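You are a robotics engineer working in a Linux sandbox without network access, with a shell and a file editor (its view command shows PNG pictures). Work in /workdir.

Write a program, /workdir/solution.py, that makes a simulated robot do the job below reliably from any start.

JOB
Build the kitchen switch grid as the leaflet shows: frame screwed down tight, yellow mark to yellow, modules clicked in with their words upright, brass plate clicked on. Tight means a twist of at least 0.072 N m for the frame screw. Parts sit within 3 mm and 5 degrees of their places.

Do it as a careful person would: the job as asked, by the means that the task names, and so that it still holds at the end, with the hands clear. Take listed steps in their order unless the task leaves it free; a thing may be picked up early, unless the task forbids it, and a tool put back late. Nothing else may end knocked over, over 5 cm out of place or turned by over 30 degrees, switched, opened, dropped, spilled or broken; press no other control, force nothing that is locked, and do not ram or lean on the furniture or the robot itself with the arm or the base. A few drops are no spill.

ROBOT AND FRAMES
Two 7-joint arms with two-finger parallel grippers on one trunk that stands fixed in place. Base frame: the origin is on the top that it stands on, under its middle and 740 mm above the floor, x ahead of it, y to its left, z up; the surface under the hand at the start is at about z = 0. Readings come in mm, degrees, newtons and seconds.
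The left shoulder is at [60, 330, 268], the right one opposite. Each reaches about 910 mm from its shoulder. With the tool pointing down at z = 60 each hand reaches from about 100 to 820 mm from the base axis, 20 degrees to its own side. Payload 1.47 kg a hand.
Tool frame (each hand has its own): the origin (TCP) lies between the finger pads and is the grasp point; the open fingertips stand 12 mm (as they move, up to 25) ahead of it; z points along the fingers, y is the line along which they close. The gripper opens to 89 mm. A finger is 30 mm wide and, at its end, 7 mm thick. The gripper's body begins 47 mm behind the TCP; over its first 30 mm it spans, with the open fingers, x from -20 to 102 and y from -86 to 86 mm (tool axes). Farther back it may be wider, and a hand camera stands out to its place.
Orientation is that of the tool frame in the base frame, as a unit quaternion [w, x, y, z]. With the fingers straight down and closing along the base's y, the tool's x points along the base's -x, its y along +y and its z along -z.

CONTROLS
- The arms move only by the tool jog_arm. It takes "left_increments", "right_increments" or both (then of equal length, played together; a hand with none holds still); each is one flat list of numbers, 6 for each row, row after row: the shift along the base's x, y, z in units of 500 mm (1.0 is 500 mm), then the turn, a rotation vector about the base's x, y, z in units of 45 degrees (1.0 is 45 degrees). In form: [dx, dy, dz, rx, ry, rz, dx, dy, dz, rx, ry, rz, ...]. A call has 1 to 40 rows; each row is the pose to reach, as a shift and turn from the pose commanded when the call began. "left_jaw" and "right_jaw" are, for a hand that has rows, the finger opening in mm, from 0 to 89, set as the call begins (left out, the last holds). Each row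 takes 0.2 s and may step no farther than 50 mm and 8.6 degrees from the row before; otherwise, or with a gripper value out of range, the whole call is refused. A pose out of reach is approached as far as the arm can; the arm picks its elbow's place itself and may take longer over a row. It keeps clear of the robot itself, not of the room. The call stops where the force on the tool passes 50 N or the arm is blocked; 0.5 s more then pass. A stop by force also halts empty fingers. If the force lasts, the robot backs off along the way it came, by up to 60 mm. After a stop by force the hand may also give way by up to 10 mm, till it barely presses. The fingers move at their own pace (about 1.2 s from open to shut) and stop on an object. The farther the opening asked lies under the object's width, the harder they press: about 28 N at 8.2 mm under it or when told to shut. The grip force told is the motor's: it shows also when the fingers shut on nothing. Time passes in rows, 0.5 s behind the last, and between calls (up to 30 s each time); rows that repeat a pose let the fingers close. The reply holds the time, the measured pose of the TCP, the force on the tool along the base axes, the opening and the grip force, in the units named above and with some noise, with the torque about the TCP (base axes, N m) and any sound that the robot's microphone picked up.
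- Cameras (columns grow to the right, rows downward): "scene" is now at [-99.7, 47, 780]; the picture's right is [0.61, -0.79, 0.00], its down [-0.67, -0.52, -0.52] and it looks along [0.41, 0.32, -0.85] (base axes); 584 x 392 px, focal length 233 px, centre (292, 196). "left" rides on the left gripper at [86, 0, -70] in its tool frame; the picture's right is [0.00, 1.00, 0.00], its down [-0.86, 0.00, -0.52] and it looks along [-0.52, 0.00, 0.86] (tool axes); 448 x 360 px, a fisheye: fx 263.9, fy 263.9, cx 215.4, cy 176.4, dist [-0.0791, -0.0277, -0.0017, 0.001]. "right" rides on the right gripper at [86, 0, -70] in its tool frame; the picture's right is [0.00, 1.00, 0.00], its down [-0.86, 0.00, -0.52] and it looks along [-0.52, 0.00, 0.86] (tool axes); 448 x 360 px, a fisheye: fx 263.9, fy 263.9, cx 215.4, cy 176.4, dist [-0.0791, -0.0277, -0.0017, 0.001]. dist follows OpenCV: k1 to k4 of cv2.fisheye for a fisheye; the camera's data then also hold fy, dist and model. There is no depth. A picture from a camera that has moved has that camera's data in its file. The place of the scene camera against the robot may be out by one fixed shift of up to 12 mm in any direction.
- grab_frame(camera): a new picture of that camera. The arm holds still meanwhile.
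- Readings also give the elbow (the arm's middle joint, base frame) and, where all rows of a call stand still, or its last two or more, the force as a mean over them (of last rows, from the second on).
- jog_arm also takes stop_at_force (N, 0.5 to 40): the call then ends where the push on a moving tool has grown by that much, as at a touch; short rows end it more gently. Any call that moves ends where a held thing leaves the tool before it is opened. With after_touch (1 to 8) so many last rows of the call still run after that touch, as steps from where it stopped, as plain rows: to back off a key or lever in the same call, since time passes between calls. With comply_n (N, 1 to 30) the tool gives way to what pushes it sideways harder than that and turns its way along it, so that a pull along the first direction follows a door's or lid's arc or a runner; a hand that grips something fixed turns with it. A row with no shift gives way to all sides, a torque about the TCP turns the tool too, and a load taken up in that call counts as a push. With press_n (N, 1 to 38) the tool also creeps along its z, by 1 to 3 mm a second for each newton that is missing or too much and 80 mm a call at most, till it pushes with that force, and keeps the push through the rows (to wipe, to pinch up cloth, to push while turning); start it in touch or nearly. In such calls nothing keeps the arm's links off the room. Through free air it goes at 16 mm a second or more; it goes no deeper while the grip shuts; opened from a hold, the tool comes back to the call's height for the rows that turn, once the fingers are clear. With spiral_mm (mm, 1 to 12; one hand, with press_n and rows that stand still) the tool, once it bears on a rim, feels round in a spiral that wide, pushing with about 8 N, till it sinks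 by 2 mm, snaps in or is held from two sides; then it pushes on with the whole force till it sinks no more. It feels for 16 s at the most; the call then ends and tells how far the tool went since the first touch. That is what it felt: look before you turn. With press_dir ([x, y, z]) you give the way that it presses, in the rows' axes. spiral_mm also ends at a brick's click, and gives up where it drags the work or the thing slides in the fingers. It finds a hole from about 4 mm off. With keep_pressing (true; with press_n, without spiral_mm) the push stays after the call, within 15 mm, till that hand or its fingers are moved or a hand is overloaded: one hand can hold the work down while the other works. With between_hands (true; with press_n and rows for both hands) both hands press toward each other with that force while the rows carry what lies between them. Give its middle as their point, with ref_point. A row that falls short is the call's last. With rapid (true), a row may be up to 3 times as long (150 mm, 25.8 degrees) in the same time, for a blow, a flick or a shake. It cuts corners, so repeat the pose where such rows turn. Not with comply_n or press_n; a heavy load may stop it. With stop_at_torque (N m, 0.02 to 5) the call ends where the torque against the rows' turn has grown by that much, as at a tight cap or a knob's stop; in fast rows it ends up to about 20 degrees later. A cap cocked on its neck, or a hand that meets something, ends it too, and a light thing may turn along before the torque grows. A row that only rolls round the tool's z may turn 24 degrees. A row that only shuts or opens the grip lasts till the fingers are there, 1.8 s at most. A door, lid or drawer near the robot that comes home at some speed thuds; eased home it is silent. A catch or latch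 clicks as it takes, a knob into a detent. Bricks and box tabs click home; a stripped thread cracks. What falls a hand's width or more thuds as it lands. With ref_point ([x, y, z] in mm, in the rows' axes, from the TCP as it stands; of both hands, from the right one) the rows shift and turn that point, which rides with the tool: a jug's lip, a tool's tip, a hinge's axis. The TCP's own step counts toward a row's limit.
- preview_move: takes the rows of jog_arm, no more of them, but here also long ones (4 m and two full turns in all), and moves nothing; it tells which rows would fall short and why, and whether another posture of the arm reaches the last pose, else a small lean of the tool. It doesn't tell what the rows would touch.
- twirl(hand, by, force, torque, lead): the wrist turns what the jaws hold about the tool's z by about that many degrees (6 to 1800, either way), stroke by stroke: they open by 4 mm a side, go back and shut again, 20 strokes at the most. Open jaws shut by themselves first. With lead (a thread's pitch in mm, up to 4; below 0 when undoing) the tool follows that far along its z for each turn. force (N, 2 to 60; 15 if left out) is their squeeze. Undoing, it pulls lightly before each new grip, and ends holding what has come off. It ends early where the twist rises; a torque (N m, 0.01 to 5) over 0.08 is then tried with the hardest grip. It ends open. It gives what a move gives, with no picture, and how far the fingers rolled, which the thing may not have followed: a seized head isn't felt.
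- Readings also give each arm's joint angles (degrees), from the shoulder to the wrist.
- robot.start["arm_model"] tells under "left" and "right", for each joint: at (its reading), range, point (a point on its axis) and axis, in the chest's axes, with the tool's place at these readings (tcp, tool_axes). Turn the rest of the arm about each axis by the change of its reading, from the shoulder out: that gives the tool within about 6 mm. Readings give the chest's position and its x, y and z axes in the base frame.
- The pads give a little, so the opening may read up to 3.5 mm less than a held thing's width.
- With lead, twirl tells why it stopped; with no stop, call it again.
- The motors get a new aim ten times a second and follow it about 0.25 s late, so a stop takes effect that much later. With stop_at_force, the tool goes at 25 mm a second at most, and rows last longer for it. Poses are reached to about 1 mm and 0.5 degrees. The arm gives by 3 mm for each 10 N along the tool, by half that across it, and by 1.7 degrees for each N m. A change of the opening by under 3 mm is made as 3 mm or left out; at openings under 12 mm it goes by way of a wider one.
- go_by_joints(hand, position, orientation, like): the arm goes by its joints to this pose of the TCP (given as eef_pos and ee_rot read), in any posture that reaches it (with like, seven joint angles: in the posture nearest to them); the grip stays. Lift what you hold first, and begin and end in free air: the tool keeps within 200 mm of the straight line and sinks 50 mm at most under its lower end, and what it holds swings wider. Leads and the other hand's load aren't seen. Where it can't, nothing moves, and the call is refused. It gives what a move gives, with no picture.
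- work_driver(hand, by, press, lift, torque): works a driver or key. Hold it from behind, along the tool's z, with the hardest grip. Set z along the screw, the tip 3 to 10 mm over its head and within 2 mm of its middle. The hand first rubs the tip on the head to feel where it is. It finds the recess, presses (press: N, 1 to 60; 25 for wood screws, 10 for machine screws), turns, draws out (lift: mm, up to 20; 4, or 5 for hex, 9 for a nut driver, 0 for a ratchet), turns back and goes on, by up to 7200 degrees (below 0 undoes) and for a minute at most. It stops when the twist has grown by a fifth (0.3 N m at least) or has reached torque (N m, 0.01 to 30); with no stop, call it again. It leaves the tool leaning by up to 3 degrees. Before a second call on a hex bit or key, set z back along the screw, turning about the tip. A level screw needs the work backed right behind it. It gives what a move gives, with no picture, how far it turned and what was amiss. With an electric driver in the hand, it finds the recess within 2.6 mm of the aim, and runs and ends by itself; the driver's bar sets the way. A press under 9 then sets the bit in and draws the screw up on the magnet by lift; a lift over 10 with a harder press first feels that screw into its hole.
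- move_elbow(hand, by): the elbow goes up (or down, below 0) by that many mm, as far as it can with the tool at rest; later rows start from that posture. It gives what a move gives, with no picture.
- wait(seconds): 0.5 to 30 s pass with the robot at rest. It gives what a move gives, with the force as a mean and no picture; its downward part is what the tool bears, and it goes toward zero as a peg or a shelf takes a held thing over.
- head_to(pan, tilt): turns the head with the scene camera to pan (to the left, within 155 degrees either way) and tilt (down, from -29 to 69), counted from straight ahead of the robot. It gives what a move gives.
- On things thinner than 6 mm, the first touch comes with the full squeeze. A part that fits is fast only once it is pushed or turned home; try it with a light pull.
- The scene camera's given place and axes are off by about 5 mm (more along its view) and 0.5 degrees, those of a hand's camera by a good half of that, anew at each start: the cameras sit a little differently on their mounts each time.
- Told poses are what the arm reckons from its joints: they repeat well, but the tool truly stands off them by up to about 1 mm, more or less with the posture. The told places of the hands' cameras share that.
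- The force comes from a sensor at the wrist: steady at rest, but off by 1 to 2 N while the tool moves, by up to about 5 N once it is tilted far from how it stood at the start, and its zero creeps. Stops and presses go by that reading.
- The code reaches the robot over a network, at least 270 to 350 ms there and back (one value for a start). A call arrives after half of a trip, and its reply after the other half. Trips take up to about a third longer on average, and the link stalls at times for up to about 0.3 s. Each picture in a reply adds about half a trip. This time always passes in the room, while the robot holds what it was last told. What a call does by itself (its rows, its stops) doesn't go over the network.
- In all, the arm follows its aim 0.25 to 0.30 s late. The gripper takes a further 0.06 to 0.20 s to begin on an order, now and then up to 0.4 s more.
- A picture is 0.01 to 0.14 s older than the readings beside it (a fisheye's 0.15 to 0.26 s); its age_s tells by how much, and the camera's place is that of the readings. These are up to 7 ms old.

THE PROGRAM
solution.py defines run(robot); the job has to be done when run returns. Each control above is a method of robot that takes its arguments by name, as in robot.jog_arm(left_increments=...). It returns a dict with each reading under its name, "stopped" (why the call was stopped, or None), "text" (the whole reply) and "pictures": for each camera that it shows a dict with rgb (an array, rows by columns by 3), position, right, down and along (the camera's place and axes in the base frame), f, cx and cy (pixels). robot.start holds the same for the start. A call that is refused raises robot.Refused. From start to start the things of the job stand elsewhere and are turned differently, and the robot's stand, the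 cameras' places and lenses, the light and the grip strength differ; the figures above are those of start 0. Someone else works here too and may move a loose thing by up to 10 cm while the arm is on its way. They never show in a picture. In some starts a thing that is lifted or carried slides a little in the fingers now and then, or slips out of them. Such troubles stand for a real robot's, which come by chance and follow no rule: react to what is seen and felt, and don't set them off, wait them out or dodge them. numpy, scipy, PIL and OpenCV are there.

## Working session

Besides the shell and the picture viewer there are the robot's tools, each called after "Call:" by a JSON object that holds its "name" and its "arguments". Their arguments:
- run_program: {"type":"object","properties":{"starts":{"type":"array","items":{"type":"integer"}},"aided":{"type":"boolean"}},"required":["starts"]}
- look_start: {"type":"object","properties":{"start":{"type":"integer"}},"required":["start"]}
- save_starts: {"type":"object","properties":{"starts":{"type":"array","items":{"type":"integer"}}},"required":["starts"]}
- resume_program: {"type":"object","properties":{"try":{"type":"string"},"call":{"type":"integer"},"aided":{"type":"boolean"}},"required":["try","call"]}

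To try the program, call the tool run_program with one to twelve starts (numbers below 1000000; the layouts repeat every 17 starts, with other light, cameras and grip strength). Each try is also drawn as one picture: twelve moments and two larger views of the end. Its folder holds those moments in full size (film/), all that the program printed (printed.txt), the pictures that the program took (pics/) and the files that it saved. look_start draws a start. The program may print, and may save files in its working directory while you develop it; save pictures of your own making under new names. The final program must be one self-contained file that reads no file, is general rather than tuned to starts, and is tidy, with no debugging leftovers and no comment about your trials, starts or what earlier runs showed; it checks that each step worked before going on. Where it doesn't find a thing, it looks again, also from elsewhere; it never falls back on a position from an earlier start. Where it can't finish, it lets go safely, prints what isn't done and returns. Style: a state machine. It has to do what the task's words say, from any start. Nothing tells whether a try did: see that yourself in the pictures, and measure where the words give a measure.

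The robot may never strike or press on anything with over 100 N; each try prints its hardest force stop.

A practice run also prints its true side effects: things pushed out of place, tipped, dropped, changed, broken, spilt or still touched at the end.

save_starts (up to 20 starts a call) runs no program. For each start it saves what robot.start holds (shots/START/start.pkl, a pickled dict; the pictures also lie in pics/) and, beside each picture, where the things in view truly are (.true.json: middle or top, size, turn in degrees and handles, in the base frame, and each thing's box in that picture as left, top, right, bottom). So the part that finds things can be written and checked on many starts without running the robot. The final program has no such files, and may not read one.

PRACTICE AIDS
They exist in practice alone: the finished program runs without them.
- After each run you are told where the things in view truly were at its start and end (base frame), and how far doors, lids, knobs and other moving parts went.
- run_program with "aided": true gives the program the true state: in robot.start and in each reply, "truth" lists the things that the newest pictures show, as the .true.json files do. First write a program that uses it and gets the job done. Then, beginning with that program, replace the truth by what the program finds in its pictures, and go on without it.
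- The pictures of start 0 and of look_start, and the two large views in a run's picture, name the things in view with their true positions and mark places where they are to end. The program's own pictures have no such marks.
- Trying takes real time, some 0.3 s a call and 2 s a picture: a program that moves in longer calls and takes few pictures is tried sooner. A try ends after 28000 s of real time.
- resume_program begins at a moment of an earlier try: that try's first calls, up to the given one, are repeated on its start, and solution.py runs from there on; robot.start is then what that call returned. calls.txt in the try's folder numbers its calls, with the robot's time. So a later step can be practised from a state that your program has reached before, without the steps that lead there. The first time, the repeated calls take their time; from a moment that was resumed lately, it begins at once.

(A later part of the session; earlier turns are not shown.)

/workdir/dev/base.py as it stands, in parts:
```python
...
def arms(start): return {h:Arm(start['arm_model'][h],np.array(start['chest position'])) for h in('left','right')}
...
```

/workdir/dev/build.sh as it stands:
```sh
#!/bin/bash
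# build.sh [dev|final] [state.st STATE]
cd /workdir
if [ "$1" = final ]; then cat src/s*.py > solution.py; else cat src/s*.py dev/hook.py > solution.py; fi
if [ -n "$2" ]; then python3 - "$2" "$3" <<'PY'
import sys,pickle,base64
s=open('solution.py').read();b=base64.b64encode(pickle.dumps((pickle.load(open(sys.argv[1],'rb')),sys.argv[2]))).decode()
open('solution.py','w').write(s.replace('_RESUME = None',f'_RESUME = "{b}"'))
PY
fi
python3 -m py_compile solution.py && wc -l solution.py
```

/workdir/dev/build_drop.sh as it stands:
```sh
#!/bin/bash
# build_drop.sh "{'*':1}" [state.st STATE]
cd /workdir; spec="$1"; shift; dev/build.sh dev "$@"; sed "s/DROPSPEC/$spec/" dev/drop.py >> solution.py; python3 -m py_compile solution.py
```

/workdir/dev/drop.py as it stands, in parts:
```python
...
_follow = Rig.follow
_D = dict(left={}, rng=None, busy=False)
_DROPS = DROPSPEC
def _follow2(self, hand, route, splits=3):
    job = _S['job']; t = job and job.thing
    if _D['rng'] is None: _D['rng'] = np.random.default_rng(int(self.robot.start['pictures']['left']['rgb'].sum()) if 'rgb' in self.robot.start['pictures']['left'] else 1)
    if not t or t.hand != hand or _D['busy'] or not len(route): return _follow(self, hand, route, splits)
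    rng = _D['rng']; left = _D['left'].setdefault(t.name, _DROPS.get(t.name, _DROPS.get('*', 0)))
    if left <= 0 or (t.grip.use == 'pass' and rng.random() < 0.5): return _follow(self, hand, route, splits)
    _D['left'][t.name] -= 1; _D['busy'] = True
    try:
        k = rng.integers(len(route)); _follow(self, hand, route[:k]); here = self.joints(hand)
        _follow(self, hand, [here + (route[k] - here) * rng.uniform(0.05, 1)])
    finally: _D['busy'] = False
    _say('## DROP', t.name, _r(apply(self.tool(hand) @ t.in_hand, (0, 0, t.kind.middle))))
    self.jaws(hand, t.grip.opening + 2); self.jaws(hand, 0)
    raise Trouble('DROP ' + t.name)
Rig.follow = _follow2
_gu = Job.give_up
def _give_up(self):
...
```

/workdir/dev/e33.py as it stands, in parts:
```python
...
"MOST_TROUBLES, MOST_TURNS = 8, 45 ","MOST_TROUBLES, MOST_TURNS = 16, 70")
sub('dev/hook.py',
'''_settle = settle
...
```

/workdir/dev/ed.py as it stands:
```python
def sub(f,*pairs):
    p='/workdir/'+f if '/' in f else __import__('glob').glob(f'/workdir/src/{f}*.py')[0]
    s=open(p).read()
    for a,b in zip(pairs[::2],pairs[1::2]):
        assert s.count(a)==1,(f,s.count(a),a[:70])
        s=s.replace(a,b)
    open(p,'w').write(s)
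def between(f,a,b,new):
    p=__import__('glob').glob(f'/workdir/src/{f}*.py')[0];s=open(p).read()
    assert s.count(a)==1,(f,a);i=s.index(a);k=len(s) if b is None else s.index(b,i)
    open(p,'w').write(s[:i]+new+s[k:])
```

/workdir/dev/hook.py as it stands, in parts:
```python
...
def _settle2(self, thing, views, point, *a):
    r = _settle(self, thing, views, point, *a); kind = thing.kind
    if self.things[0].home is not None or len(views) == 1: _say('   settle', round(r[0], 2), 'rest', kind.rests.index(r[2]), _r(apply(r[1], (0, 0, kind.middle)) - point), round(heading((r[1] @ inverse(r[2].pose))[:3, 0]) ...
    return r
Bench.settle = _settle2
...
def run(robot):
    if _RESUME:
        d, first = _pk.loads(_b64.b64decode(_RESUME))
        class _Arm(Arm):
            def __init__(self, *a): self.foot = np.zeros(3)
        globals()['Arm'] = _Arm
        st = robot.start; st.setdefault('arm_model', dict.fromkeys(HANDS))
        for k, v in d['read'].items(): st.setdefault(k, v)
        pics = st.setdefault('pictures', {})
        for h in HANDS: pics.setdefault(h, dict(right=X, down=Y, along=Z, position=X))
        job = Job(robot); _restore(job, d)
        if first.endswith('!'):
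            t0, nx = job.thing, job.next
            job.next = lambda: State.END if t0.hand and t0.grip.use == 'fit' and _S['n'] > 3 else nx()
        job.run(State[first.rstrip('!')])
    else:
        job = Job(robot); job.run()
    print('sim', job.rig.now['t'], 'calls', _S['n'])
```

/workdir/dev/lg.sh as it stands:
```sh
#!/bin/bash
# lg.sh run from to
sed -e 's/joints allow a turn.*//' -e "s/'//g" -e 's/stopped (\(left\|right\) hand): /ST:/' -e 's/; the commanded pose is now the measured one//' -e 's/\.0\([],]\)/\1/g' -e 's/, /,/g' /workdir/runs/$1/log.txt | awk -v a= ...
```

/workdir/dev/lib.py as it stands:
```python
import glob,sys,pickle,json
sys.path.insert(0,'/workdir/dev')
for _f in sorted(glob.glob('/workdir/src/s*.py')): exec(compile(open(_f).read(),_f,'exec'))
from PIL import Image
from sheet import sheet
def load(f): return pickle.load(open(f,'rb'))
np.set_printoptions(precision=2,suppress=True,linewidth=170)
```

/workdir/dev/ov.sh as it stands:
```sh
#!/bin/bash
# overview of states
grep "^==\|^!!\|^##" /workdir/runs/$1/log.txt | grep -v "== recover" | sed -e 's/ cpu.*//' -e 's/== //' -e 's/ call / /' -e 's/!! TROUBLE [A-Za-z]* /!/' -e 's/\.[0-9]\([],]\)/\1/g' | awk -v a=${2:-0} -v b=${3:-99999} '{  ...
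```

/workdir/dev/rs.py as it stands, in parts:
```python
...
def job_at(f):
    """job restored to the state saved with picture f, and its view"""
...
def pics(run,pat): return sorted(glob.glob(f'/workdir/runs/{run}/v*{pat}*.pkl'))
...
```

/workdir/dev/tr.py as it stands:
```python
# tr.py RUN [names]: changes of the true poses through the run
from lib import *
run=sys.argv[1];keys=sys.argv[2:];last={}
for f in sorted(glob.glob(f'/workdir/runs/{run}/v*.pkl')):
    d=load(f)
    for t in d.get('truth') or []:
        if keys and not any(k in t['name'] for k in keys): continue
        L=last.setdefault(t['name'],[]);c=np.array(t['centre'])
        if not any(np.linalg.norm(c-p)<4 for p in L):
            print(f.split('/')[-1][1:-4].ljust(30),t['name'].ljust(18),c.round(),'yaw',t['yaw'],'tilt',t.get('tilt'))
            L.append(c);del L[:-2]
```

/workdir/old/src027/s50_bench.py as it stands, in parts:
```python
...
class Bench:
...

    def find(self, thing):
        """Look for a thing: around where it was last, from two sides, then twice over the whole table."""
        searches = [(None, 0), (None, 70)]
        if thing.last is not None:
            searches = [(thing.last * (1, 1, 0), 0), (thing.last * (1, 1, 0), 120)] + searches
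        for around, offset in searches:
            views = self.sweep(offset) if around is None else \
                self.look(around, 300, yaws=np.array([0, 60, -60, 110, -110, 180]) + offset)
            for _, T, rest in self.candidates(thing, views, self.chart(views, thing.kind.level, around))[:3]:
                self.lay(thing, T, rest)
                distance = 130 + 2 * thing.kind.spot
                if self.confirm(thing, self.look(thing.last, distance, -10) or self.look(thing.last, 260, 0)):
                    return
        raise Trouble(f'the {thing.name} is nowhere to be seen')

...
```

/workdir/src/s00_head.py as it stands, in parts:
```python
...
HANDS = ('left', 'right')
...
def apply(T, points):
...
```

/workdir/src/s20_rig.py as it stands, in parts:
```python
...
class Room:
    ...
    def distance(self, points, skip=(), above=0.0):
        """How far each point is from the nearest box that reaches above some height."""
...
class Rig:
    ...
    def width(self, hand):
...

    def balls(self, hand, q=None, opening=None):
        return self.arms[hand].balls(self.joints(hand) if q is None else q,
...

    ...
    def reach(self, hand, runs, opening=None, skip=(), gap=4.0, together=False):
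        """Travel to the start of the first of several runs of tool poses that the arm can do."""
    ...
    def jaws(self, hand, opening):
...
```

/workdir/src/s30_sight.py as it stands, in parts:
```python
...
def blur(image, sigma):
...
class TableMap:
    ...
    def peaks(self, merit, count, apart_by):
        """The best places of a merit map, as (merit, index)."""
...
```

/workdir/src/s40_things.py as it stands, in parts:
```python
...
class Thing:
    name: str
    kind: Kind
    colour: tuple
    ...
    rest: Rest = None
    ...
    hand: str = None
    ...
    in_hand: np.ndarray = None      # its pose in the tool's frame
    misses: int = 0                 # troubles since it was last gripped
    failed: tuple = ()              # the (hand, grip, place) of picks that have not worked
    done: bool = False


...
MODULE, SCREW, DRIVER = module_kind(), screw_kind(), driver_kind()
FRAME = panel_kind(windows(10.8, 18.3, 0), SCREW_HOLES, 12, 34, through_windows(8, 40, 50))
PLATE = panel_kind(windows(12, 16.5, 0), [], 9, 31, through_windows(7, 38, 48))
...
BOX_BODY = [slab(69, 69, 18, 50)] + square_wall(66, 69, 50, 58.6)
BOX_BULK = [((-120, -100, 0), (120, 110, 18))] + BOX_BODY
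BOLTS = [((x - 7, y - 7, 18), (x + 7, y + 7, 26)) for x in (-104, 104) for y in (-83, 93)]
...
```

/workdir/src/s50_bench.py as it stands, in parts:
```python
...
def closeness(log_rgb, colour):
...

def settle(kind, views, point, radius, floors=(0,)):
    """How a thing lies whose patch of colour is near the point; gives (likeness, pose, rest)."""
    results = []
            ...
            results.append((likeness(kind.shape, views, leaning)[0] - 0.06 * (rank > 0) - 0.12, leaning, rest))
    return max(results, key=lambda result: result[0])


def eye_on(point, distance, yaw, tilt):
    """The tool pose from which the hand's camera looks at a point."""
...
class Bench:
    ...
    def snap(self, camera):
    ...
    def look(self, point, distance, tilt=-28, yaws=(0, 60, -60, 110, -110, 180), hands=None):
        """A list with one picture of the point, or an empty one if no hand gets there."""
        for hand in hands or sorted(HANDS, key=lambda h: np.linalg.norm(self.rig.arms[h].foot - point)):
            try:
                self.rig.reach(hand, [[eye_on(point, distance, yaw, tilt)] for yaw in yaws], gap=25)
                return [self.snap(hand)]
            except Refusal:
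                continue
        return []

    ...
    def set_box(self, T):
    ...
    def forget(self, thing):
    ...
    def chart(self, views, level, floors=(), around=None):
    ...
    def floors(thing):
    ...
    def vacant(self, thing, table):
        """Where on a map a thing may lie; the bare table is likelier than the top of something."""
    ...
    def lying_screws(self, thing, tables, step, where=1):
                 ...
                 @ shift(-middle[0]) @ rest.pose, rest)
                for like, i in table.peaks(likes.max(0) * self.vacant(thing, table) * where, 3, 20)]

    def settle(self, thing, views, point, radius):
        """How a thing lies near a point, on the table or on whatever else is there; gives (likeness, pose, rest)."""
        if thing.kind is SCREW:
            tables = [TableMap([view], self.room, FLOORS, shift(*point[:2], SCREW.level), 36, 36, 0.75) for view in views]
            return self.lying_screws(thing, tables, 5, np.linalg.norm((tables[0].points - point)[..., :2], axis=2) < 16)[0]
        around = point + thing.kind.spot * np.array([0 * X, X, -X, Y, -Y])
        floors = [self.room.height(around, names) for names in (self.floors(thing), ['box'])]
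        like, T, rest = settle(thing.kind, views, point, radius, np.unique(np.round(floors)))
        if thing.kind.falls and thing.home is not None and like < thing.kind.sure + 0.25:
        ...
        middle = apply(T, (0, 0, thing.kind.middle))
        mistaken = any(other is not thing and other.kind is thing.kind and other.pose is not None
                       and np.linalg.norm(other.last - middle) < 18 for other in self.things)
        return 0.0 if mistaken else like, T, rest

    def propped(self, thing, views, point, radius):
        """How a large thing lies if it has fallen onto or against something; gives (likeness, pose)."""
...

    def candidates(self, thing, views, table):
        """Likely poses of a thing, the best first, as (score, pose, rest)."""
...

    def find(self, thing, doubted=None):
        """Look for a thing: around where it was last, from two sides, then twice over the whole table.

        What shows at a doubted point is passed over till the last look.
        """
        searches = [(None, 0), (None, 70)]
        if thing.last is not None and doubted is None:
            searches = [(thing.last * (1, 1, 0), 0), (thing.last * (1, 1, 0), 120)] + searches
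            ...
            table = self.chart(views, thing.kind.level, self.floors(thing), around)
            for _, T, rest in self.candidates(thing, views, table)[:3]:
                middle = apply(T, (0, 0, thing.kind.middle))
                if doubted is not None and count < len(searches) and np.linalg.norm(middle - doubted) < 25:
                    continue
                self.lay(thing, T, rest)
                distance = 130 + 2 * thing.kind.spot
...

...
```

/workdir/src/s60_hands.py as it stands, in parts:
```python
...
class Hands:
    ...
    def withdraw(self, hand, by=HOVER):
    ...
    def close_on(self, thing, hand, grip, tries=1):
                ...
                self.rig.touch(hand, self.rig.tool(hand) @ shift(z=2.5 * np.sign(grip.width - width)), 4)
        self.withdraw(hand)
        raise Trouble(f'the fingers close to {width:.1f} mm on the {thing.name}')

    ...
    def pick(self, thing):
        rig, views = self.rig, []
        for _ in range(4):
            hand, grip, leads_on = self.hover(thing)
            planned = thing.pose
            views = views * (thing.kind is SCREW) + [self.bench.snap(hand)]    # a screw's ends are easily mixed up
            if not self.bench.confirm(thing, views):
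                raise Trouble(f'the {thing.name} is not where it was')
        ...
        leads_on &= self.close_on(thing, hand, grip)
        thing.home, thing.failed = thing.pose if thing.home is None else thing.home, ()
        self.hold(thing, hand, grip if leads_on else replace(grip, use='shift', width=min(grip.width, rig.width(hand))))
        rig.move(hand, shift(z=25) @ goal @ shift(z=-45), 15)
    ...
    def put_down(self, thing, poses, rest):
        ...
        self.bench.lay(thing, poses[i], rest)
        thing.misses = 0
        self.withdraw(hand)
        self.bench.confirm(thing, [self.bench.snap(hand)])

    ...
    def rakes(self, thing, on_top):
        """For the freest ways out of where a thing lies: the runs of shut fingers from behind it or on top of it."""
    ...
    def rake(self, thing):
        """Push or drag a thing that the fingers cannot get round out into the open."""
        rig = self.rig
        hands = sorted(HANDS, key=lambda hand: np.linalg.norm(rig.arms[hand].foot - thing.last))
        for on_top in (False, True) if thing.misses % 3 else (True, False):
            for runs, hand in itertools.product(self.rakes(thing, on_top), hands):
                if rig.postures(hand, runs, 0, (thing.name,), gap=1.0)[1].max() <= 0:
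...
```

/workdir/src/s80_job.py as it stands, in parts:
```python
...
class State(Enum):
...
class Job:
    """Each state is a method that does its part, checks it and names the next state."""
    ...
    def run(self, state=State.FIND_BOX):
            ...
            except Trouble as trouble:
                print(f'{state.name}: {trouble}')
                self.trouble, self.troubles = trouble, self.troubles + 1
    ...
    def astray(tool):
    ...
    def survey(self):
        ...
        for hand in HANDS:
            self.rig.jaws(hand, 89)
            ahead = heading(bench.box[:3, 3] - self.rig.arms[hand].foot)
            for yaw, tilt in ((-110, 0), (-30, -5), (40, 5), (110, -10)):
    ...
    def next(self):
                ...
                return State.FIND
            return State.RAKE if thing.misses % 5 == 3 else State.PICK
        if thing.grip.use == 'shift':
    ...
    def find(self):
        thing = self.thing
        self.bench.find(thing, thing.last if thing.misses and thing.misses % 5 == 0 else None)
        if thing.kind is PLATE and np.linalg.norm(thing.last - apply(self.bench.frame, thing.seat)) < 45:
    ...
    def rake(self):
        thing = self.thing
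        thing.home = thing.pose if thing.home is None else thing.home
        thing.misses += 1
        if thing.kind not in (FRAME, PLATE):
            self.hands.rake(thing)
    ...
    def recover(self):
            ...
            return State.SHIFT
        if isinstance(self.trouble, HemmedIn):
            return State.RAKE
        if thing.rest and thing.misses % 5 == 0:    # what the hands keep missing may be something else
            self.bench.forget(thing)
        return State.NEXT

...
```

View /workdir/dev/a.png

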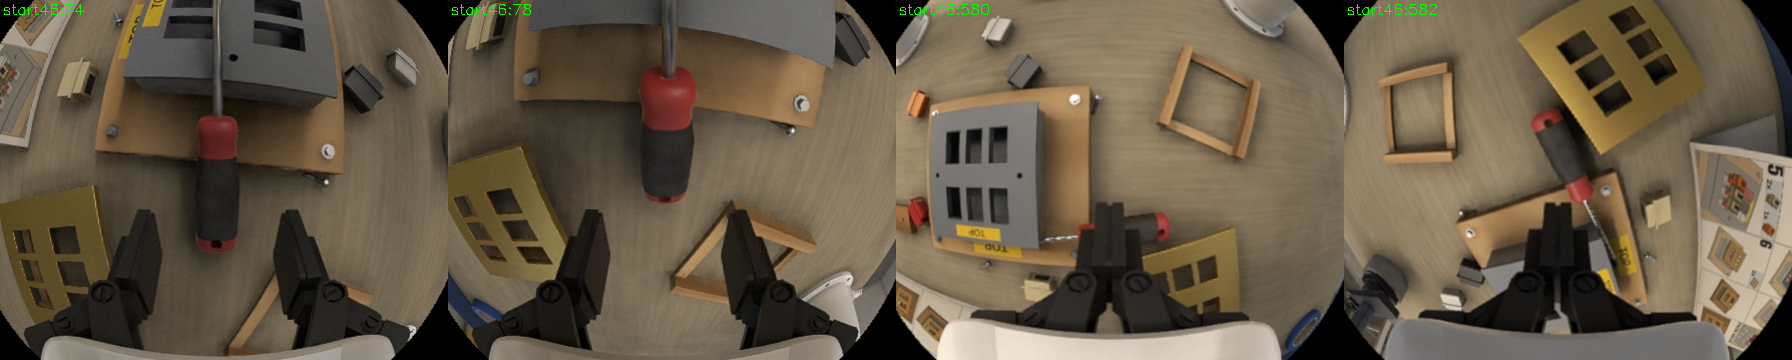

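```bash
cd /workdir/dev && cat > e38.py <<'E'
from ed import *
sub('s40','BOX_BULK = [((-120, -100, 0), (120, 110, 18))]','BOX_BULK = [((-120, -100, -40), (120, 110, 18))]')
sub('s50','''def settle(kind, views, point, radius, floors=(0,)):
    """How a thing lies whose patch of colour is near the point; gives (likeness, pose, rest)."""''',
'''def lying_poses(kind, views, point, radius, floors):
    """How a thing may lie whose patch of colour is near the point, as (likeness, pose, rest)."""''',
'''    return max(results, key=lambda result: result[0])
''','''    return results
''',
'''        for hand in hands or sorted(HANDS, key=lambda h: np.linalg.norm(self.rig.arms[h].foot - point)):
            try:
                self.rig.reach(hand, [[eye_on(point, distance, yaw, tilt)] for yaw in yaws], gap=25)
                return [self.snap(hand)]
            except Refusal:
                continue
''','''        for hand in hands or self.rig.nearer_first(point):
            try:
                self.rig.reach(hand, [[eye_on(point, distance, yaw, tilt)] for yaw in yaws], 89, gap=25)
            except Refusal:
                continue
            if self.rig.width(hand) < 80:
                self.rig.jaws(hand, 89)
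            return [self.snap(hand)]
''')
between('s50','''        like, T, rest = settle(thing.kind''','''    def propped(''','''        results = [(like * self.possible(thing, T), T, rest)
                   for like, T, rest in lying_poses(kind, views, point, radius, np.unique(np.round(floors)))]
        if kind.falls and thing.home is not None and max(result[0] for result in results) < kind.sure + 0.25:
            like, T = self.propped(thing, views, point, radius)
            results.append(((like - 0.08) * self.possible(thing, T), T, kind.rests[-1]))
        return max(results, key=lambda result: result[0])

    def possible(self, thing, T):
        """Whether a thing can lie like this: not in the table or the box, nor where another of its kind is."""
        marks, middle = apply(T, thing.kind.shape.marks[:, :3]), apply(T, (0, 0, thing.kind.middle))
        depth = -min(marks[:, 2].min(), self.room.distance(marks, set(self.room.boxes) - {'box'}).min())
        return depth < 8 and not any(other is not thing and other.kind is thing.kind and other.pose is not None
                                     and np.linalg.norm(other.last - middle) < 18 for other in self.things)

''')
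sub('s50','''        if thing.kind is SCREW:
            tables = [''','''        kind = thing.kind
        if kind is SCREW:
            tables = [''','around = point + thing.kind.spot *','around = point + kind.spot *')
sub('s20','''    def balls(self, hand, q=None''','''    def nearer_first(self, point):
        return sorted(HANDS, key=lambda hand: np.linalg.norm(self.arms[hand].foot - point))

    def balls(self, hand, q=None''')
sub('s60','''        hands = sorted(HANDS, key=lambda hand: np.linalg.norm(rig.arms[hand].foot - thing.last))
''','','itertools.product(self.rakes(thing, on_top), hands)','itertools.product(self.rakes(thing, on_top), rig.nearer_first(thing.last))',
'''            views = views * (thing.kind is SCREW) + [self.bench.snap(hand)]    # a screw's ends are easily mixed up
''','''            views = views * (thing.kind in (SCREW, DRIVER)) + [self.bench.snap(hand)]    # one view may mislead on these
''')
sub('s80','''            self.rig.jaws(hand, 89)
            ahead''','''            ahead''')
E
python3 e38.py && grep -n "settle(" *.py | grep -v "^e[0-9]" | cut -c1-80 | head; cat > q26.py <<'E'
from rs import *
import sys
for a in sys.argv[1:]:
    run,n=a.split(':');f=glob.glob(f'/workdir/runs/{run}/v{int(n):04d}*')[0]
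    j,v=job_at(f);t=j.thing;b=j.bench;b.set_box(b.box);t0=time.time();p=t.last;b.forget(t)
    like,T,r=b.settle(t,[v],p,9)
    print(a,round(float(like),2),apply(T,(0,0,t.kind.middle)).round(),round(float(np.degrees(np.arcsin(T[2,2])))),round(time.time()-t0,1))
E
python3 q26.py 035_start46:74 035_start46:78 035_start46:82 035_start46:87 035_start46:92 035_start46:97 035_start46:582 035_start46:587 033_start49:260 033_start52:387 033_start52:391
```

```text
c11.py:7:        l,T=settle(SCREW,W,p+(2,-2,0),SCREW.rests)[0]
c9.py:25:            R=settle(kind,W,p,kind.rests);k=int(np.argmax([r[0] for r i
h3.py:8:    like,T,rest=settle(SCREW,[v],t.last,9);Y0=T@inverse(rest.pose);e=(Y0
h9.py:8:        near=best_views(V,p,3);like,T,r=settle(SCREW,near,p,7)
hook.py:69:    r = _settle(self, thing, views, point, *a); kind = thing.kind
q12.py:15:    like,T,_=j.bench.settle(j.thing,[v],c+(3,-4,0),9);y=heading(T[:3,2
q12.py:18:    for d in ((45,0,0),(0,45,0)): N.append(j.bench.settle(j.thing,[v],
q13.py:7:        like,T,_=j.bench.settle(j.thing,[v],c+d,9)
q3.py:8:    like,T,rest=j.bench.settle(t,[v],t.last,9)
035_start46:74 0.44 [343.  96.  23.] -22 0.9
035_start46:78 0.46 [342.  95.  28.] -29 0.9
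035_start46:82 0.43 [343.  97.  27.] -21 0.9
035_start46:87 0.55 [342.  98.  24.] -23 0.9
035_start46:92 0.43 [343.  93.  30.] -32 0.9
035_start46:97 0.45 [343.  94.  29.] -29 0.9
035_start46:582 0.36 [402. 110.  21.] -19 1.0
035_start46:587 0.38 [402. 112.  25.] -18 0.9
033_start49:260 0.45 [331. 278.  77.] 4 1.1
033_start52:387 0.45 [ 333. -193.   15.] 4 0.9
033_start52:391 0.5 [ 329. -190.    9.] 0 0.9
```

```bash
cd /workdir/dev && cat > e39.py <<'E'
from ed import *
sub('s50','''        """Whether a thing can lie like this: not in the table or the box, nor where another of its kind is."""''',
'''        """From 1 down to 0 for a pose that lies in the table or the box, or where another of its kind is."""''',
'''        return depth < 8 and not any(other is not thing and other.kind is thing.kind and other.pose is not None
                                     and np.linalg.norm(other.last - middle) < 18 for other in self.things)
''','''        taken = any(other is not thing and other.kind is thing.kind and other.pose is not None
                    and np.linalg.norm(other.last - middle) < 18 for other in self.things)
        return 0.0 if taken else np.interp(depth, (3, 12), (1, 0))
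''','''    def find(self, thing, doubted=None):''','''    def find(self, thing):''',
'''        What shows at a doubted point is passed over till the last look.''','''        What shows at a doubted place is passed over till the last look.''',
'''        if thing.last is not None and doubted is None:''','''        if thing.last is not None and not thing.doubted(thing.last):''',
'''            for _, T, rest in self.candidates(thing, views, table)[:3]:
                middle = apply(T, (0, 0, thing.kind.middle))
                if doubted is not None and count < len(searches) and np.linalg.norm(middle - doubted) < 25:
                    continue
''','''            found = [(apply(T, (0, 0, thing.kind.middle)), T, rest) for _, T, rest in self.candidates(thing, views, table)]
            for middle, T, rest in [entry for entry in found if count == len(searches) or not thing.doubted(entry[0])][:3]:
''','''self.vacant(thing, table) * where, 3, 20)]''','''self.vacant(thing, table) * where, 6, 20)]''')
sub('s40','''    misses: int = 0                 # troubles since it was last gripped
    failed: tuple = ()              # the (hand, grip, place) of picks that have not worked
    done: bool = False
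''','''    misses: int = 0                 # troubles since a hand took it
    tries: tuple = ()               # the places where the hands have gone for it in vain
    failed: tuple = ()              # the (hand, grip, place) of grips that have not worked
    done: bool = False

    def tries_at(self, point):
        return sum(np.linalg.norm((place - point)[:2]) < 25 for place in self.tries)

    def doubted(self, point):
        """Whether two picks, a rake and one more pick have failed there: what shows may be something else."""
        return self.tries_at(point) in (4, 7, 10)
''')
sub('s60','''        rig, views = self.rig, []
''','''        rig, views = self.rig, []
        thing.tries += (thing.last,)
''','''        thing.home, thing.failed = thing.pose if thing.home is None else thing.home, ()
''','''        thing.home = thing.pose if thing.home is None else thing.home
        thing.tries = thing.failed = ()
''','''        thing.misses = 0
        self.withdraw(hand)
''','''        self.withdraw(hand)
''','''        rig = self.rig
        for on_top in (False, True) if thing.misses % 3 else (True, False):
''','''        rig = self.rig
        for on_top in (False, True) if thing.tries_at(thing.last) < 6 else (True, False):
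''')
sub('s80','''State.RAKE if thing.misses % 5 == 3 else''','''State.RAKE if thing.tries_at(thing.last) % 3 == 2 else''',
'''thing, thing.last if thing.misses and thing.misses % 5 == 0 else None)''','''thing)''',
'''        thing.misses += 1
        if thing.kind not in (FRAME, PLATE):''','''        thing.tries += (thing.last,)
        if thing.kind not in (FRAME, PLATE):''',
'''        if thing.rest and thing.misses % 5 == 0:    # what the hands keep missing may be something else
''','''        if thing.rest and thing.doubted(thing.last):
''')
s=open('drop.py').read()
s=s[:s.index('_gu = Job')]+'''_nx = Job.next
def _next(self):
    if self.thing and self.thing.done and self.thing.name == list(_DROPS)[-1] and not self.thing.hand and not (self.thing.kind is DRIVER and self.astray(self.thing)): print('drops made', _D['n']); return State.END
    return _nx(self)
Job.next = _next
MOST_TROUBLES = 10
'''
s=s.replace("busy=False)","busy=False, n=0)").replace("    self.jaws(hand, t.grip.opening + 2);","    job.troubles = job.turns = 0; _D['n'] += 1\n    self.jaws(hand, t.grip.opening + 2);")
open('drop.py','w').write(s)
sub('dev/hook.py',"""            print(f'{state.name}""" if 0 else "    print('sim',","    print('sim',")
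E
python3 e39.py && python3 q26.py 033_start52:391 035_start46:78; cd .. ; sed -i "s/    raise Trouble('DROP ' + t.name)/    raise Trouble('DROP')/" dev/drop.py; dev/build_drop.sh "{'left screw':4,'right screw':4,'screwdriver':5}"
```

```text
033_start52:391 0.47 [ 331. -191.   15.] 4 0.8
035_start46:78 0.4 [342.  95.  28.] -29 0.8
2227 solution.py
```

```bash
cd /workdir/dev && python3 - <<'E'
from ed import *
sub('s80','''        if isinstance(self.trouble, HemmedIn):
            return State.RAKE
        if thing.rest and thing.doubted(thing.last):
            self.bench.forget(thing)
''','''        if thing.rest and thing.doubted(thing.last):
            self.bench.forget(thing)
        elif isinstance(self.trouble, HemmedIn):
            return State.RAKE
''')
E
cd ..; dev/build_drop.sh "{'left screw':4,'right screw':4,'screwdriver':5}"
```

```text
2227 solution.py
```

Call:
{"name": "run_program", "arguments": {"starts": [56,59,62,66], "aided": true}}

```text
start 56: the program ran to its end; ended at 1436 s after 501 calls; force stops 0; side effects: none; picture: runs/037_start56/film.png
truly, at the start (base frame, mm): grid frame middle [253.0, 316.0, 28.0], turned -113.0 degrees; frame screw middle [349.0, -263.0, 3.0], turned -51.0 degrees; oven switch middle [493.0, -20.0, 13.0], turned -158.0 degrees; hob switch middle [132.0, 109.0, 13.0], turned 146.0 degrees; fridge switch middle [279.0, -246.0, 13.0], turned 176.0 degrees; neon indicator middle [103.0, -35.0, 13.0], turned -170.0 degrees; fuse module middle [170.0, -18.0, 12.0], turned -80.0 degrees; fuse module middle [497.0, -173.0, 12.0], turned -17.0 degrees; brass cover plate middle [460.0, 328.0, 27.0], turned -87.0 degrees; screw block middle [415.0, -165.0, 10.0], turned -90.0 degrees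; leaflet middle [648.0, -137.0, 133.0], turned -88.0 degrees; cross screwdriver middle [370.0, -345.0, 15.0], turned -13.0 degrees; batten rest middle [253.0, 316.0, 11.0], turned -113.0 degrees; batten rest middle [460.0, 328.0, 11.0], turned -87.0 degrees
truly, at the end (base frame, mm): grid frame middle [340.0, 50.0, 56.0], turned -90.0 degrees; frame screw middle [340.0, -6.0, 54.0], turned 134.0 degrees; oven switch middle [493.0, -20.0, 13.0], turned -158.0 degrees; hob switch middle [132.0, 109.0, 13.0], turned 146.0 degrees; fridge switch middle [267.0, -272.0, 13.0], turned -179.0 degrees; neon indicator middle [103.0, -35.0, 13.0], turned -170.0 degrees; fuse module middle [158.0, -12.0, 12.0], turned -85.0 degrees; fuse module middle [497.0, -173.0, 12.0], turned -17.0 degrees; brass cover plate middle [460.0, 328.0, 27.0], turned -87.0 degrees; cross screwdriver middle [368.0, -348.0, 12.0], turned -15.0 degrees; screw block middle [422.0, -160.0, 10.0], turned -82.0 degrees; leaflet middle [648.0, -137.0, 133.0], turned -88.0 degrees; batten rest middle [253.0, 316.0, 11.0], turned -113.0 degrees
HAND_OVER: DROP
PICK: the fingers close to 0.0 mm on the left screw
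SHIFT: DROP
HAND_OVER: DROP
HAND_OVER: DROP
HAND_OVER: DROP
HAND_OVER: DROP
HAND_OVER: DROP
HAND_OVER: DROP
HAND_OVER: DROP
HAND_OVER: DROP
HAND_OVER: DROP
PICK: no hand gets at the screwdriver
HAND_OVER: DROP
HAND_OVER: DROP
drops made 13
Not done: oven switch not fitted, hob switch not fitted, fridge switch not fitted, neon not fitted, middle fuse not fitted, right fuse not fitted, brass plate not fitted
sim 1435.7 calls 501

start 59: the program ran to its end; ended at 2655 s after 1075 calls; force stops 0; side effects: none; picture: runs/037_start59/film.png
truly, at the start (base frame, mm): grid frame middle [768.0, 67.0, 28.0], turned -159.0 degrees; frame screw middle [305.0, -46.0, 3.0], turned 89.0 degrees; frame screw middle [322.0, 63.0, 3.0], turned -89.0 degrees; oven switch middle [282.0, 177.0, 13.0], turned 171.0 degrees; hob switch middle [389.0, -184.0, 13.0], turned -93.0 degrees; fridge switch middle [406.0, 136.0, 13.0], turned 97.0 degrees; neon indicator middle [231.0, -147.0, 13.0], turned -141.0 degrees; fuse module middle [603.0, 87.0, 12.0], turned -15.0 degrees; fuse module middle [506.0, 130.0, 12.0], turned -163.0 degrees; brass cover plate middle [820.0, -203.0, 27.0], turned 179.0 degrees; leaflet middle [458.0, -350.0, 133.0], turned -176.0 degrees; screw block middle [335.0, -115.0, 10.0], turned 180.0 degrees; cross screwdriver middle [127.0, 1.0, 15.0], turned -108.0 degrees
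truly, at the end (base frame, mm): grid frame middle [551.0, -39.0, 56.0], turned -180.0 degrees; frame screw middle [606.0, -40.0, 54.0], turned 95.0 degrees; frame screw middle [494.0, -40.0, 54.0], turned 119.0 degrees; oven switch middle [282.0, 177.0, 13.0], turned 171.0 degrees; hob switch middle [389.0, -184.0, 13.0], turned -93.0 degrees; fridge switch middle [406.0, 136.0, 13.0], turned 97.0 degrees; neon indicator middle [231.0, -147.0, 13.0], turned -141.0 degrees; fuse module middle [603.0, 87.0, 12.0], turned -15.0 degrees; fuse module middle [508.0, 130.0, 12.0], turned -168.0 degrees; brass cover plate middle [820.0, -203.0, 27.0], turned 179.0 degrees; leaflet middle [458.0, -350.0, 133.0], turned -176.0 degrees; screw block middle [336.0, -118.0, 10.0], turned -176.0 degrees
FIT: DROP
PICK: the left screw is not where it was
SHIFT: DROP
SHIFT: DROP
HAND_OVER: DROP
FIT: DROP
FIT: DROP
SHIFT: DROP
SHIFT: DROP
HAND_OVER: DROP
HAND_OVER: DROP
FIT: DROP
FIND: the screwdriver is nowhere to be seen
FIND: the screwdriver is nowhere to be seen
FIND: the screwdriver is nowhere to be seen
FIND: the screwdriver is nowhere to be seen
FIND: the screwdriver is nowhere to be seen
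FIND: the screwdriver is nowhere to be seen
FIND: the screwdriver is nowhere to be seen
FIND: the screwdriver is nowhere to be seen
FIND: the screwdriver is nowhere to be seen
Not done: oven switch not fitted, hob switch not fitted, fridge switch not fitted, neon not fitted, middle fuse not fitted, right fuse not fitted, brass plate not fitted, left screw not tight, right screw not tight, screwdriver not put back
sim 2654.9 calls 1073

start 62: the program ran to its end; ended at 1533 s after 606 calls; force stops 0; side effects: none; picture: runs/037_start62/film.png
truly, at the start (base frame, mm): grid frame middle [296.0, 322.0, 28.0], turned -121.0 degrees; frame screw middle [312.0, -180.0, 3.0], turned -112.0 degrees; oven switch middle [495.0, -152.0, 13.0], turned -174.0 degrees; hob switch middle [146.0, -69.0, 13.0], turned 67.0 degrees; fridge switch middle [116.0, -199.0, 13.0], turned -166.0 degrees; neon indicator middle [258.0, -111.0, 13.0], turned -10.0 degrees; fuse module middle [475.0, -58.0, 12.0], turned 116.0 degrees; fuse module middle [241.0, -228.0, 12.0], turned -131.0 degrees; brass cover plate middle [555.0, 276.0, 27.0], turned -100.0 degrees; screw block middle [415.0, -165.0, 10.0], turned -90.0 degrees; cross screwdriver middle [372.0, -377.0, 15.0], turned -23.0 degrees; batten rest middle [296.0, 322.0, 11.0], turned -121.0 degrees; batten rest middle [555.0, 276.0, 11.0], turned -100.0 degrees; leaflet middle [660.0, -59.0, 133.0], turned -91.0 degrees
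truly, at the end (base frame, mm): grid frame middle [341.0, 50.0, 56.0], turned -90.0 degrees; frame screw middle [340.0, 106.0, 54.0], turned -29.0 degrees; frame screw middle [297.0, 37.0, 24.0], turned -12.0 degrees; oven switch middle [495.0, -152.0, 13.0], turned -174.0 degrees; hob switch middle [146.0, -69.0, 13.0], turned 67.0 degrees; fridge switch middle [116.0, -199.0, 13.0], turned -166.0 degrees; neon indicator middle [258.0, -111.0, 13.0], turned -10.0 degrees; fuse module middle [475.0, -58.0, 12.0], turned 116.0 degrees; fuse module middle [241.0, -228.0, 12.0], turned -131.0 degrees; brass cover plate middle [555.0, 276.0, 27.0], turned -100.0 degrees; cross screwdriver middle [372.0, -377.0, 15.0], turned -23.0 degrees; batten rest middle [296.0, 322.0, 11.0], turned -121.0 degrees; batten rest middle [555.0, 276.0, 11.0], turned -100.0 degrees; screw block middle [415.0, -165.0, 10.0], turned -90.0 degrees; masking tape middle [690.0, 630.0, 13.0], turned -90.0 degrees
FIT: DROP
SHIFT: DROP
FIT: DROP
FIT: DROP
PICK: the right screw is not where it was
FIND: the right screw is nowhere to be seen
PICK: the right screw is not where it was
PICK: the right screw is not where it was
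PICK: the right screw is not where it was
PICK: the right screw is not where it was
PICK: the right screw is not where it was
FIND: the right screw is nowhere to be seen
FIND: the right screw is nowhere to be seen
FIND: the right screw is nowhere to be seen
Not done: right screw not fitted, oven switch not fitted, hob switch not fitted, fridge switch not fitted, neon not fitted, middle fuse not fitted, right fuse not fitted, brass plate not fitted, left screw not tight, right screw not tight
sim 1532.8 calls 606

start 66: the program ran to its end; ended at 1938 s after 740 calls; force stops 3, the hardest at 64 N; side effects: none; picture: runs/037_start66/film.png
truly, at the start (base frame, mm): grid frame middle [221.0, 478.0, 28.0], turned -70.0 degrees; frame screw middle [331.0, -29.0, 3.0], turned -77.0 degrees; frame screw middle [255.0, -124.0, 4.0], turned 164.0 degrees; oven switch middle [499.0, 118.0, 13.0], turned 82.0 degrees; hob switch middle [180.0, 92.0, 13.0], turned -23.0 degrees; fridge switch middle [121.0, -2.0, 13.0], turned 112.0 degrees; neon indicator middle [483.0, -71.0, 13.0], turned 51.0 degrees; fuse module middle [262.0, 57.0, 12.0], turned 101.0 degrees; fuse module middle [431.0, 109.0, 13.0], turned 81.0 degrees; brass cover plate middle [473.0, 491.0, 27.0], turned -73.0 degrees; batten rest middle [473.0, 491.0, 11.0], turned -73.0 degrees; batten rest middle [221.0, 478.0, 11.0], turned -70.0 degrees; screw block middle [415.0, 35.0, 10.0], turned -90.0 degrees; leaflet middle [643.0, 136.0, 133.0], turned -91.0 degrees; cross screwdriver middle [347.0, -169.0, 15.0], turned -1.0 degrees
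truly, at the end (base frame, mm): grid frame middle [339.0, 249.0, 56.0], turned -90.0 degrees; frame screw middle [340.0, 306.0, 54.0], turned -81.0 degrees; frame screw middle [340.0, 194.0, 54.0], turned -180.0 degrees; oven switch middle [499.0, 118.0, 13.0], turned 82.0 degrees; hob switch middle [180.0, 92.0, 13.0], turned -23.0 degrees; fridge switch middle [121.0, -2.0, 13.0], turned 112.0 degrees; neon indicator middle [483.0, -71.0, 13.0], turned 51.0 degrees; fuse module middle [262.0, 60.0, 12.0], turned 105.0 degrees; fuse module middle [433.0, 109.0, 12.0], turned 83.0 degrees; brass cover plate middle [473.0, 491.0, 27.0], turned -73.0 degrees; batten rest middle [473.0, 491.0, 11.0], turned -73.0 degrees; cross screwdriver middle [339.0, 272.0, 72.0], turned -41.0 degrees; batten rest middle [221.0, 478.0, 11.0], turned -70.0 degrees
FIT: DROP
SHIFT: DROP
PICK: no hand gets at the left screw
SHIFT: DROP
FIT: DROP
FIT: DROP
SHIFT: DROP
HAND_OVER: DROP
FIT: DROP
HAND_OVER: DROP
FIT: DROP
FIND: the screwdriver is nowhere to be seen
FIND: the left arm was stopped on its way: stopped (left hand): the force on the tool passed its limit at 63 N (the readings are from after the stop); the commanded pose is now the measured one
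PICK: no hand gets at the screwdriver
FIND: the screwdriver is nowhere to be seen
FIND: the left arm was stopped on its way: stopped (left hand): the force on the tool passed its limit at 62 N (the readings are from after the stop); the commanded pose is now the measured one
FIND: the screwdriver is nowhere to be seen
FIND: the left arm was stopped on its way: stopped (left hand): the force on the tool passed its limit at 64 N (the readings are from after the stop); the commanded pose is now the measured one
PICK: the screwdriver is not where it was
FIND: the screwdriver is nowhere to be seen
Not done: oven switch not fitted, hob switch not fitted, fridge switch not fitted, neon not fitted, middle fuse not fitted, right fuse not fitted, brass plate not fitted, left screw not tight, right screw not tight, screwdriver not put back
sim 1938.3 calls 740
```

```bash
cd /workdir/dev; for s in 59 66 62; do ./ov.sh 037_start$s | sed 's/_\(left\|right\)screw/_s/g; s/_screwdriver/_d/g' | grep -o "## DROP[^#]*$" | cut -c1-420; done; python3 tr.py 037_start59 driver | tail -3;  python3 tr.py 037_start66 driver | tail -4; python3 tr.py 037_start62 "frame screw" | tail -3
```

```text
## DROP screwdriver [482, -70, 306]; !DROP; find_d 447; !the screwdriver is nowhere to be seen; find_d 520; !the screwdriver is nowhere to be seen; find_d 585; !the screwdriver is nowhere to be seen; find_d 658; !the screwdriver is nowhere to be seen; find_d 721; !the screwdriver is nowhere to be seen; find_d 786; !the screwdriver is nowhere to be seen; find_d 858; !the screwdriver is nowhere to be seen; find_d 932; 
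## DROP screwdriver [354, 254, 257]; !DROP; find_d 418; !the screwdriver is nowhere to be seen; find_d 490; !the left arm was stopped on its way: stopped (l; pick_d 499; !no hand gets at the screwdriver; rake_d 500; find_d 507; !the screwdriver is nowhere to be seen; find_d 581; !the left arm was stopped on its way: stopped (l; find_d 592; !the screwdriver is nowhere to be seen; find_d 658; !the left arm was stopped 
## DROP left screw [315, 22, 120]; !DROP; find_s 169; pick_s 211; hand_over_s 220; fit_s 230; secure_s 241; pick_s 249; !the right screw is not where it was; find_s 254; !the right screw is nowhere to be seen; find_s 334; pick_s 340; !the right screw is not where it was; find_s 345; pick_s 352; !the right screw is not where it was; find_s 361; pick_s 368; !the right screw is not where it was; find_s 373; pick_s 378; 
0419_find_screwdriver          cross screwdriver  [245.  16.  15.] yaw -85.0 tilt 0
0435_hand_over_screwdriver     cross screwdriver  [280. -38. 157.] yaw -89.0 tilt 43
0451_find_screwdriver          cross screwdriver  [452. 101.  23.] yaw -86.0 tilt 6
0392_find_screwdriver          cross screwdriver  [ 338. -167.   13.] yaw -34.0 tilt 79
0407_hand_over_screwdriver     cross screwdriver  [ 303. -134.  155.] yaw -86.0 tilt 81
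0421_find_screwdriver          cross screwdriver  [322. 277.  76.] yaw -27.0 tilt 149
0511_find_screwdriver          cross screwdriver  [339. 273.  73.] yaw -41.0 tilt 143
0233_fit_leftscrew             frame screw        [339. 107.  87.] yaw -43.0 tilt 0
0253_pick_rightscrew           frame screw        [340. 106.  54.] yaw -29.0 tilt 0
0253_pick_rightscrew           frame screw        [297.  37.  24.] yaw -12.0 tilt 83
```

```bash
cd /workdir/dev && python3 tr.py 037_start62 "frame screw" | head -12;  ./ov.sh 037_start62 0 260; ./lg.sh 037_start66 488 500 200;  python3 q25.py 037_start59:451 037_start66:421 037_start66:423 037_start66:511 2>&1 | tail; ./lg.sh 037_start59 447 460 100 | tr '\n' ';'
```

```text
0001_find_box                  frame screw        [ 312. -180.    3.] yaw -112.0 tilt 83
0003_survey                    frame screw        [496.  11.   3.] yaw -67.0 tilt 83
0074_hand_over_leftscrew       frame screw        [ 300. -103.  135.] yaw 112.0 tilt 41
0074_hand_over_leftscrew       frame screw        [ 312. -180.    3.] yaw -112.0 tilt 83
0089_find_leftscrew            frame screw        [ 304. -112.    3.] yaw 129.0 tilt 83
0091_find_leftscrew            frame screw        [ 240. -168.    3.] yaw -101.0 tilt 83
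0110_find_leftscrew            frame screw        [ 333. -214.    3.] yaw -168.0 tilt 83
0127_hand_over_leftscrew       frame screw        [ 301. -101.  133.] yaw 0.0 tilt 41
0142_find_leftscrew            frame screw        [290. -57.  21.] yaw 36.0 tilt 83
0144_find_leftscrew            frame screw        [ 333. -214.    3.] yaw -168.0 tilt 83
0158_hand_over_leftscrew       frame screw        [300. -97. 135.] yaw 12.0 tilt 41
0172_find_leftscrew            frame screw        [297.  37.  24.] yaw -12.0 tilt 83
find_box 0; survey 1; pick_frame 40; fit_frame 48; pick_leftscrew 60; hand_over_leftscrew 70; fit_leftscrew 80; ## DROP left screw [303, -67, 143]; !DROP; find_leftscrew 86; pick_leftscrew 93; shift_leftscrew 102; ## DROP left screw [316, -199, 73]; !DROP; find_leftscrew 107; pick_leftscrew 112; hand_over_leftscrew 123; fit_leftscrew 133; ## DROP left screw [303, -74, 142]; !DROP; find_leftscrew 139; pick_leftscrew 144; hand_over_leftscrew 154; fit_leftscrew 164; ## DROP left screw [315, 22, 120]; !DROP; find_leftscrew 169; pick_leftscrew 211; hand_over_leftscrew 220; fit_leftscrew 230; secure_leftscrew 241; pick_rightscrew 249; !the right screw is not where it was; find_rightscrew 254; !the right screw is nowhere to be seen; 
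  489 snap left
   settle 0.29 rest 0 [-2,-8.9,12] -92
!! TROUBLE Trouble the screwdriver is nowhere to be seen
== recover_screwdriver call 489 cpu 155
  490 t1337 wait r {seconds: 0.5} [464,-135.3,207.4] F [-0.1,0.6,0.2] Tz 0.03 w 88.4  
== find_screwdriver call 490 cpu 155
  492 snap left
   settle 0.29 rest 0 [-11.5,7.4,16.4] 163
   settle 0.44 rest 0 [-12.9,-0.8,14.5] 153
   settle 0.22 rest 0 [-7.8,13.9,-7] -88
   settle 0.34 rest 0 [-13.9,-15.5,-19] -24
  494 snap left
   settle 0.26 rest 0 [0.5,-1.4,11.1] -23
  497 snap left
   settle 0.23 rest 0 [18.4,23,-9.1] 95
  498 t1362 go_by l {} [291.5,287.1,145.6] F [-1.2,1.2,1.9] Tz 0.04 w 88.8 ST:the force on the tool passed its limit at 63 N (the readings are from after the stop); th 
!! TROUBLE Trouble the left arm was stopped on its way: ST:the force on the tool passed its limit at 63 N (the readings are from after the stop)
== recover_screwdriver call 498 cpu 164
  499 t1364 wait r {seconds: 0.5} [464,-135.4,207.4] F [-0.2,0.6,0.2] Tz 0.03 w 88.4  
== pick_screwdriver call 499 cpu 164
!! TROUBLE HemmedIn no hand gets at the screwdriver
== recover_screwdriver call 499 cpu 165
  500 t1366 wait r {seconds: 0.5} [464.1,-135.4,207.4] F [-0.1,0.8,0.4] Tz 0.03 w 88.4  
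== rake_screwdriver call 500 cpu 165
037_start59:451 last [482. -70. 306.] [(np.float64(0.04), 0.21, [519.0, -64.0, 76.0], 4), (np.float64(0.03), 0.36, [539.0, -17.0, 96.0], -31)] 3.1
   options 116 [('left', 'pass', 3), ('right', 'pass', 3), ('left', 'pass', 5)]
037_start66:421 last [354. 255. 258.] [(np.float64(0.11), 0.52, [278.0, 300.0, 99.0], 15), (np.float64(0.09), 0.33, [236.0, 324.0, 91.0], 31), (np.float64(0.05), 0.23, [310.0, 260.0, 77.0], 4), (np.float64(0.04), 0.31, [361.0, 239.0, 65.0], 4)] 6.9
   options 98 [('left', 'pass', 0), ('right', 'pass', 0), ('left', 'pass', 3)]
037_start66:423 last [278. 300.  99.] [(np.float64(0.06), 0.3, [292.0, 262.0, 135.0], 27), (np.float64(0.05), 0.42, [361.0, 246.0, 77.0], 4)] 3.7
   options 96 [('left', 'pass', 0), ('right', 'pass', 0), ('left', 'pass', 3)]
037_start66:511 last [360. 240.  65.] [(np.float64(0.06), 0.37, [311.0, 258.0, 81.0], 12), (np.float64(0.04), 0.29, [368.0, 242.0, 95.0], -49)] 3.2
   options 100 [('right', 'pass', 0), ('left', 'pass', 5), ('left', 'pass', 0)]
  447 t1249 jog_a l {left_jaw: 55,d: [0,0,0,0,0,0]} [485,-61,325.8] F [0.1,-0.2,-0.4] Tz -0.01 w 55.;== find_screwdriver call 447 cpu 96;  450 t1259 jog_a r {right_jaw: 89,d: [0,0,0,0,0,0]} [508.6,-70,196.9] F [-0.8,0.4,0.1] Tz 0.02 w 88;  451 snap right;   settle 0.21 rest 0 [2.5,8.6,-7.5] -95;   settle 0.28 rest 0 [-6.7,-2.2,12.8] 171;  453 snap right;   settle 0.3 rest 0 [-9.7,-6.2,-0] 0;  455 snap right;   settle 0.23 rest 0 [-0.7,8.5,-20.3] -1;  457 snap right;   settle 0.35 rest 0 [-5.6,13.8,27] -75;   settle 0.28 rest 0 [-8.6,15.7,30.9] -78;  460 snap right;   settle 0.26 rest 0 [-6.7,-8.2,-34.4] 4;
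```

View /workdir/dev/a.png

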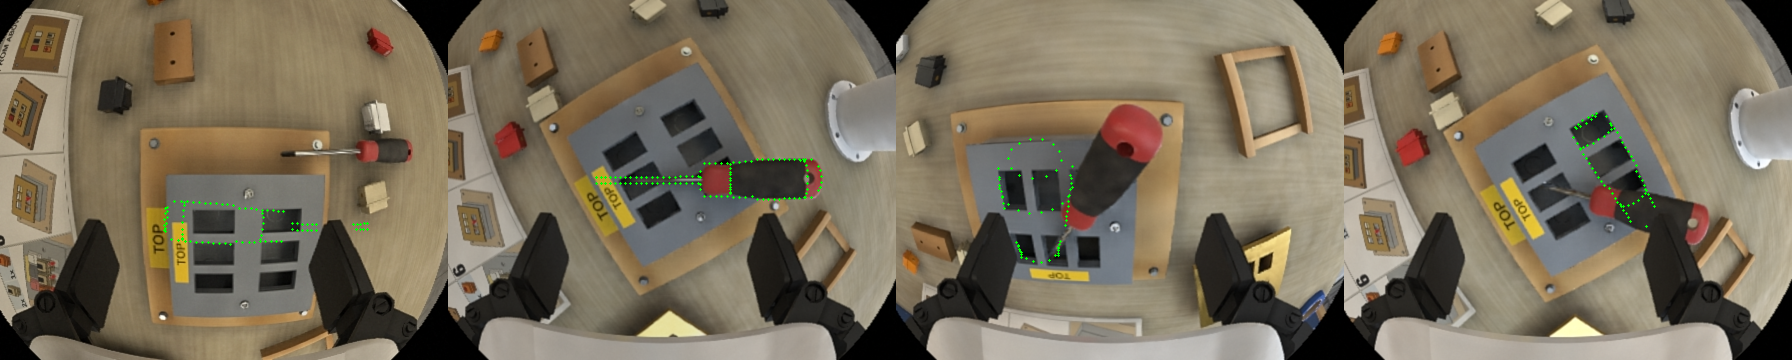

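```bash
cd /workdir/dev && cat > q27.py <<'E'
from rs import *
import sys,cv2
run,a,b_=sys.argv[1],int(sys.argv[2]),int(sys.argv[3])
fs=[f for f in pics(run,'') if a<=int(f.split('/v')[-1][:4])<=b_]
V=[]
for f in fs: j,v=job_at(f);V.append(v)
t=j.thing;b=j.bench;b.forget(t);print(len(V),t.name)
tab=b.chart(V,t.kind.level,b.floors(t));kind=t.kind
alike,size=closeness(tab.colour,t.colour)*b.vacant(t,tab),kind.spot/tab.cell
print([(round(m,2),tab.points[i].round().tolist()) for m,i in tab.peaks(blur(alike,0.6*size)-blur(alike,1.8*size),8,2.5*kind.spot+10)])
c=b.candidates(t,V,tab);print([(round(float(s),2),apply(T,(0,0,t.kind.middle)).round().tolist(),round(float(np.degrees(np.arcsin(T[2,2]))))) for s,T,r in c])
im=np.hstack([np.uint8(np.clip(128*np.exp(tab.colour),0,255)),np.uint8(255*np.dstack([alike]*3))])
cv2.imwrite('a.png',cv2.resize(im,None,fx=2,fy=2)[::-1,:,::-1])
E
./lg.sh 037_start59 460 520 100 | grep "snap\|settle" | tr '\n' ';' | sed 's/  */ /g' | cut -c1-1200; echo; python3 q27.py 037_start59 461 486
```

```text
 460 snap right; settle 0.26 rest 0 [-6.7,-8.2,-34.4] 4; 462 snap right; settle 0.21 rest 0 [2.4,-1,-38.4] -179; 464 snap right; 467 snap left; 469 snap left; 471 snap right; 473 snap right; 475 snap right; 477 snap right; 479 snap left; 481 snap left; 484 snap right; 487 snap right; settle 0.43 rest 0 [-0.8,-2.4,-3.8] 94; settle 0.28 rest 0 [3.8,4.4,9.8] -12; 489 snap left; settle 0.2 rest 0 [1.4,0.2,-7.5] 94; 491 snap right; settle 0.19 rest 0 [-4,-10,-16.7] 176; 493 snap right; 495 snap left; 497 snap left; 499 snap left; 501 snap left; 504 snap right; 506 snap right; 509 snap left; 511 snap left; 513 snap left; 515 snap left; 517 snap left; settle 0.46 rest 0 [-1.5,0.2,-4] 94; settle 0.16 rest 0 [-8,6.6,-18.9] -84; settle 0.16 rest 0 [0.9,14.4,-18.9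] 100; settle 0.17 rest 0 [-12.8,5.1,-7] 0; 519 snap left; settle 0.17 rest 0 [2.4,0.6,-7.7] 94;

11 screwdriver
[(0.46, [449.0, 157.0, 21.0]), (0.22, [533.0, -62.0, 83.0]), (0.19, [575.0, -2.0, 83.0]), (0.18, [521.0, -2.0, 83.0]), (0.16, [587.0, -65.0, 83.0]), (0.04, [413.0, -176.0, 21.0]), (0.02, [65.0, -30.0, 21.0]), (0.01, [5.0, -57.0, 21.0])]
[(0.2, [448.0, 154.0, 18.0], -3), (0.04, [519.0, -70.0, 64.0], 4)]
```

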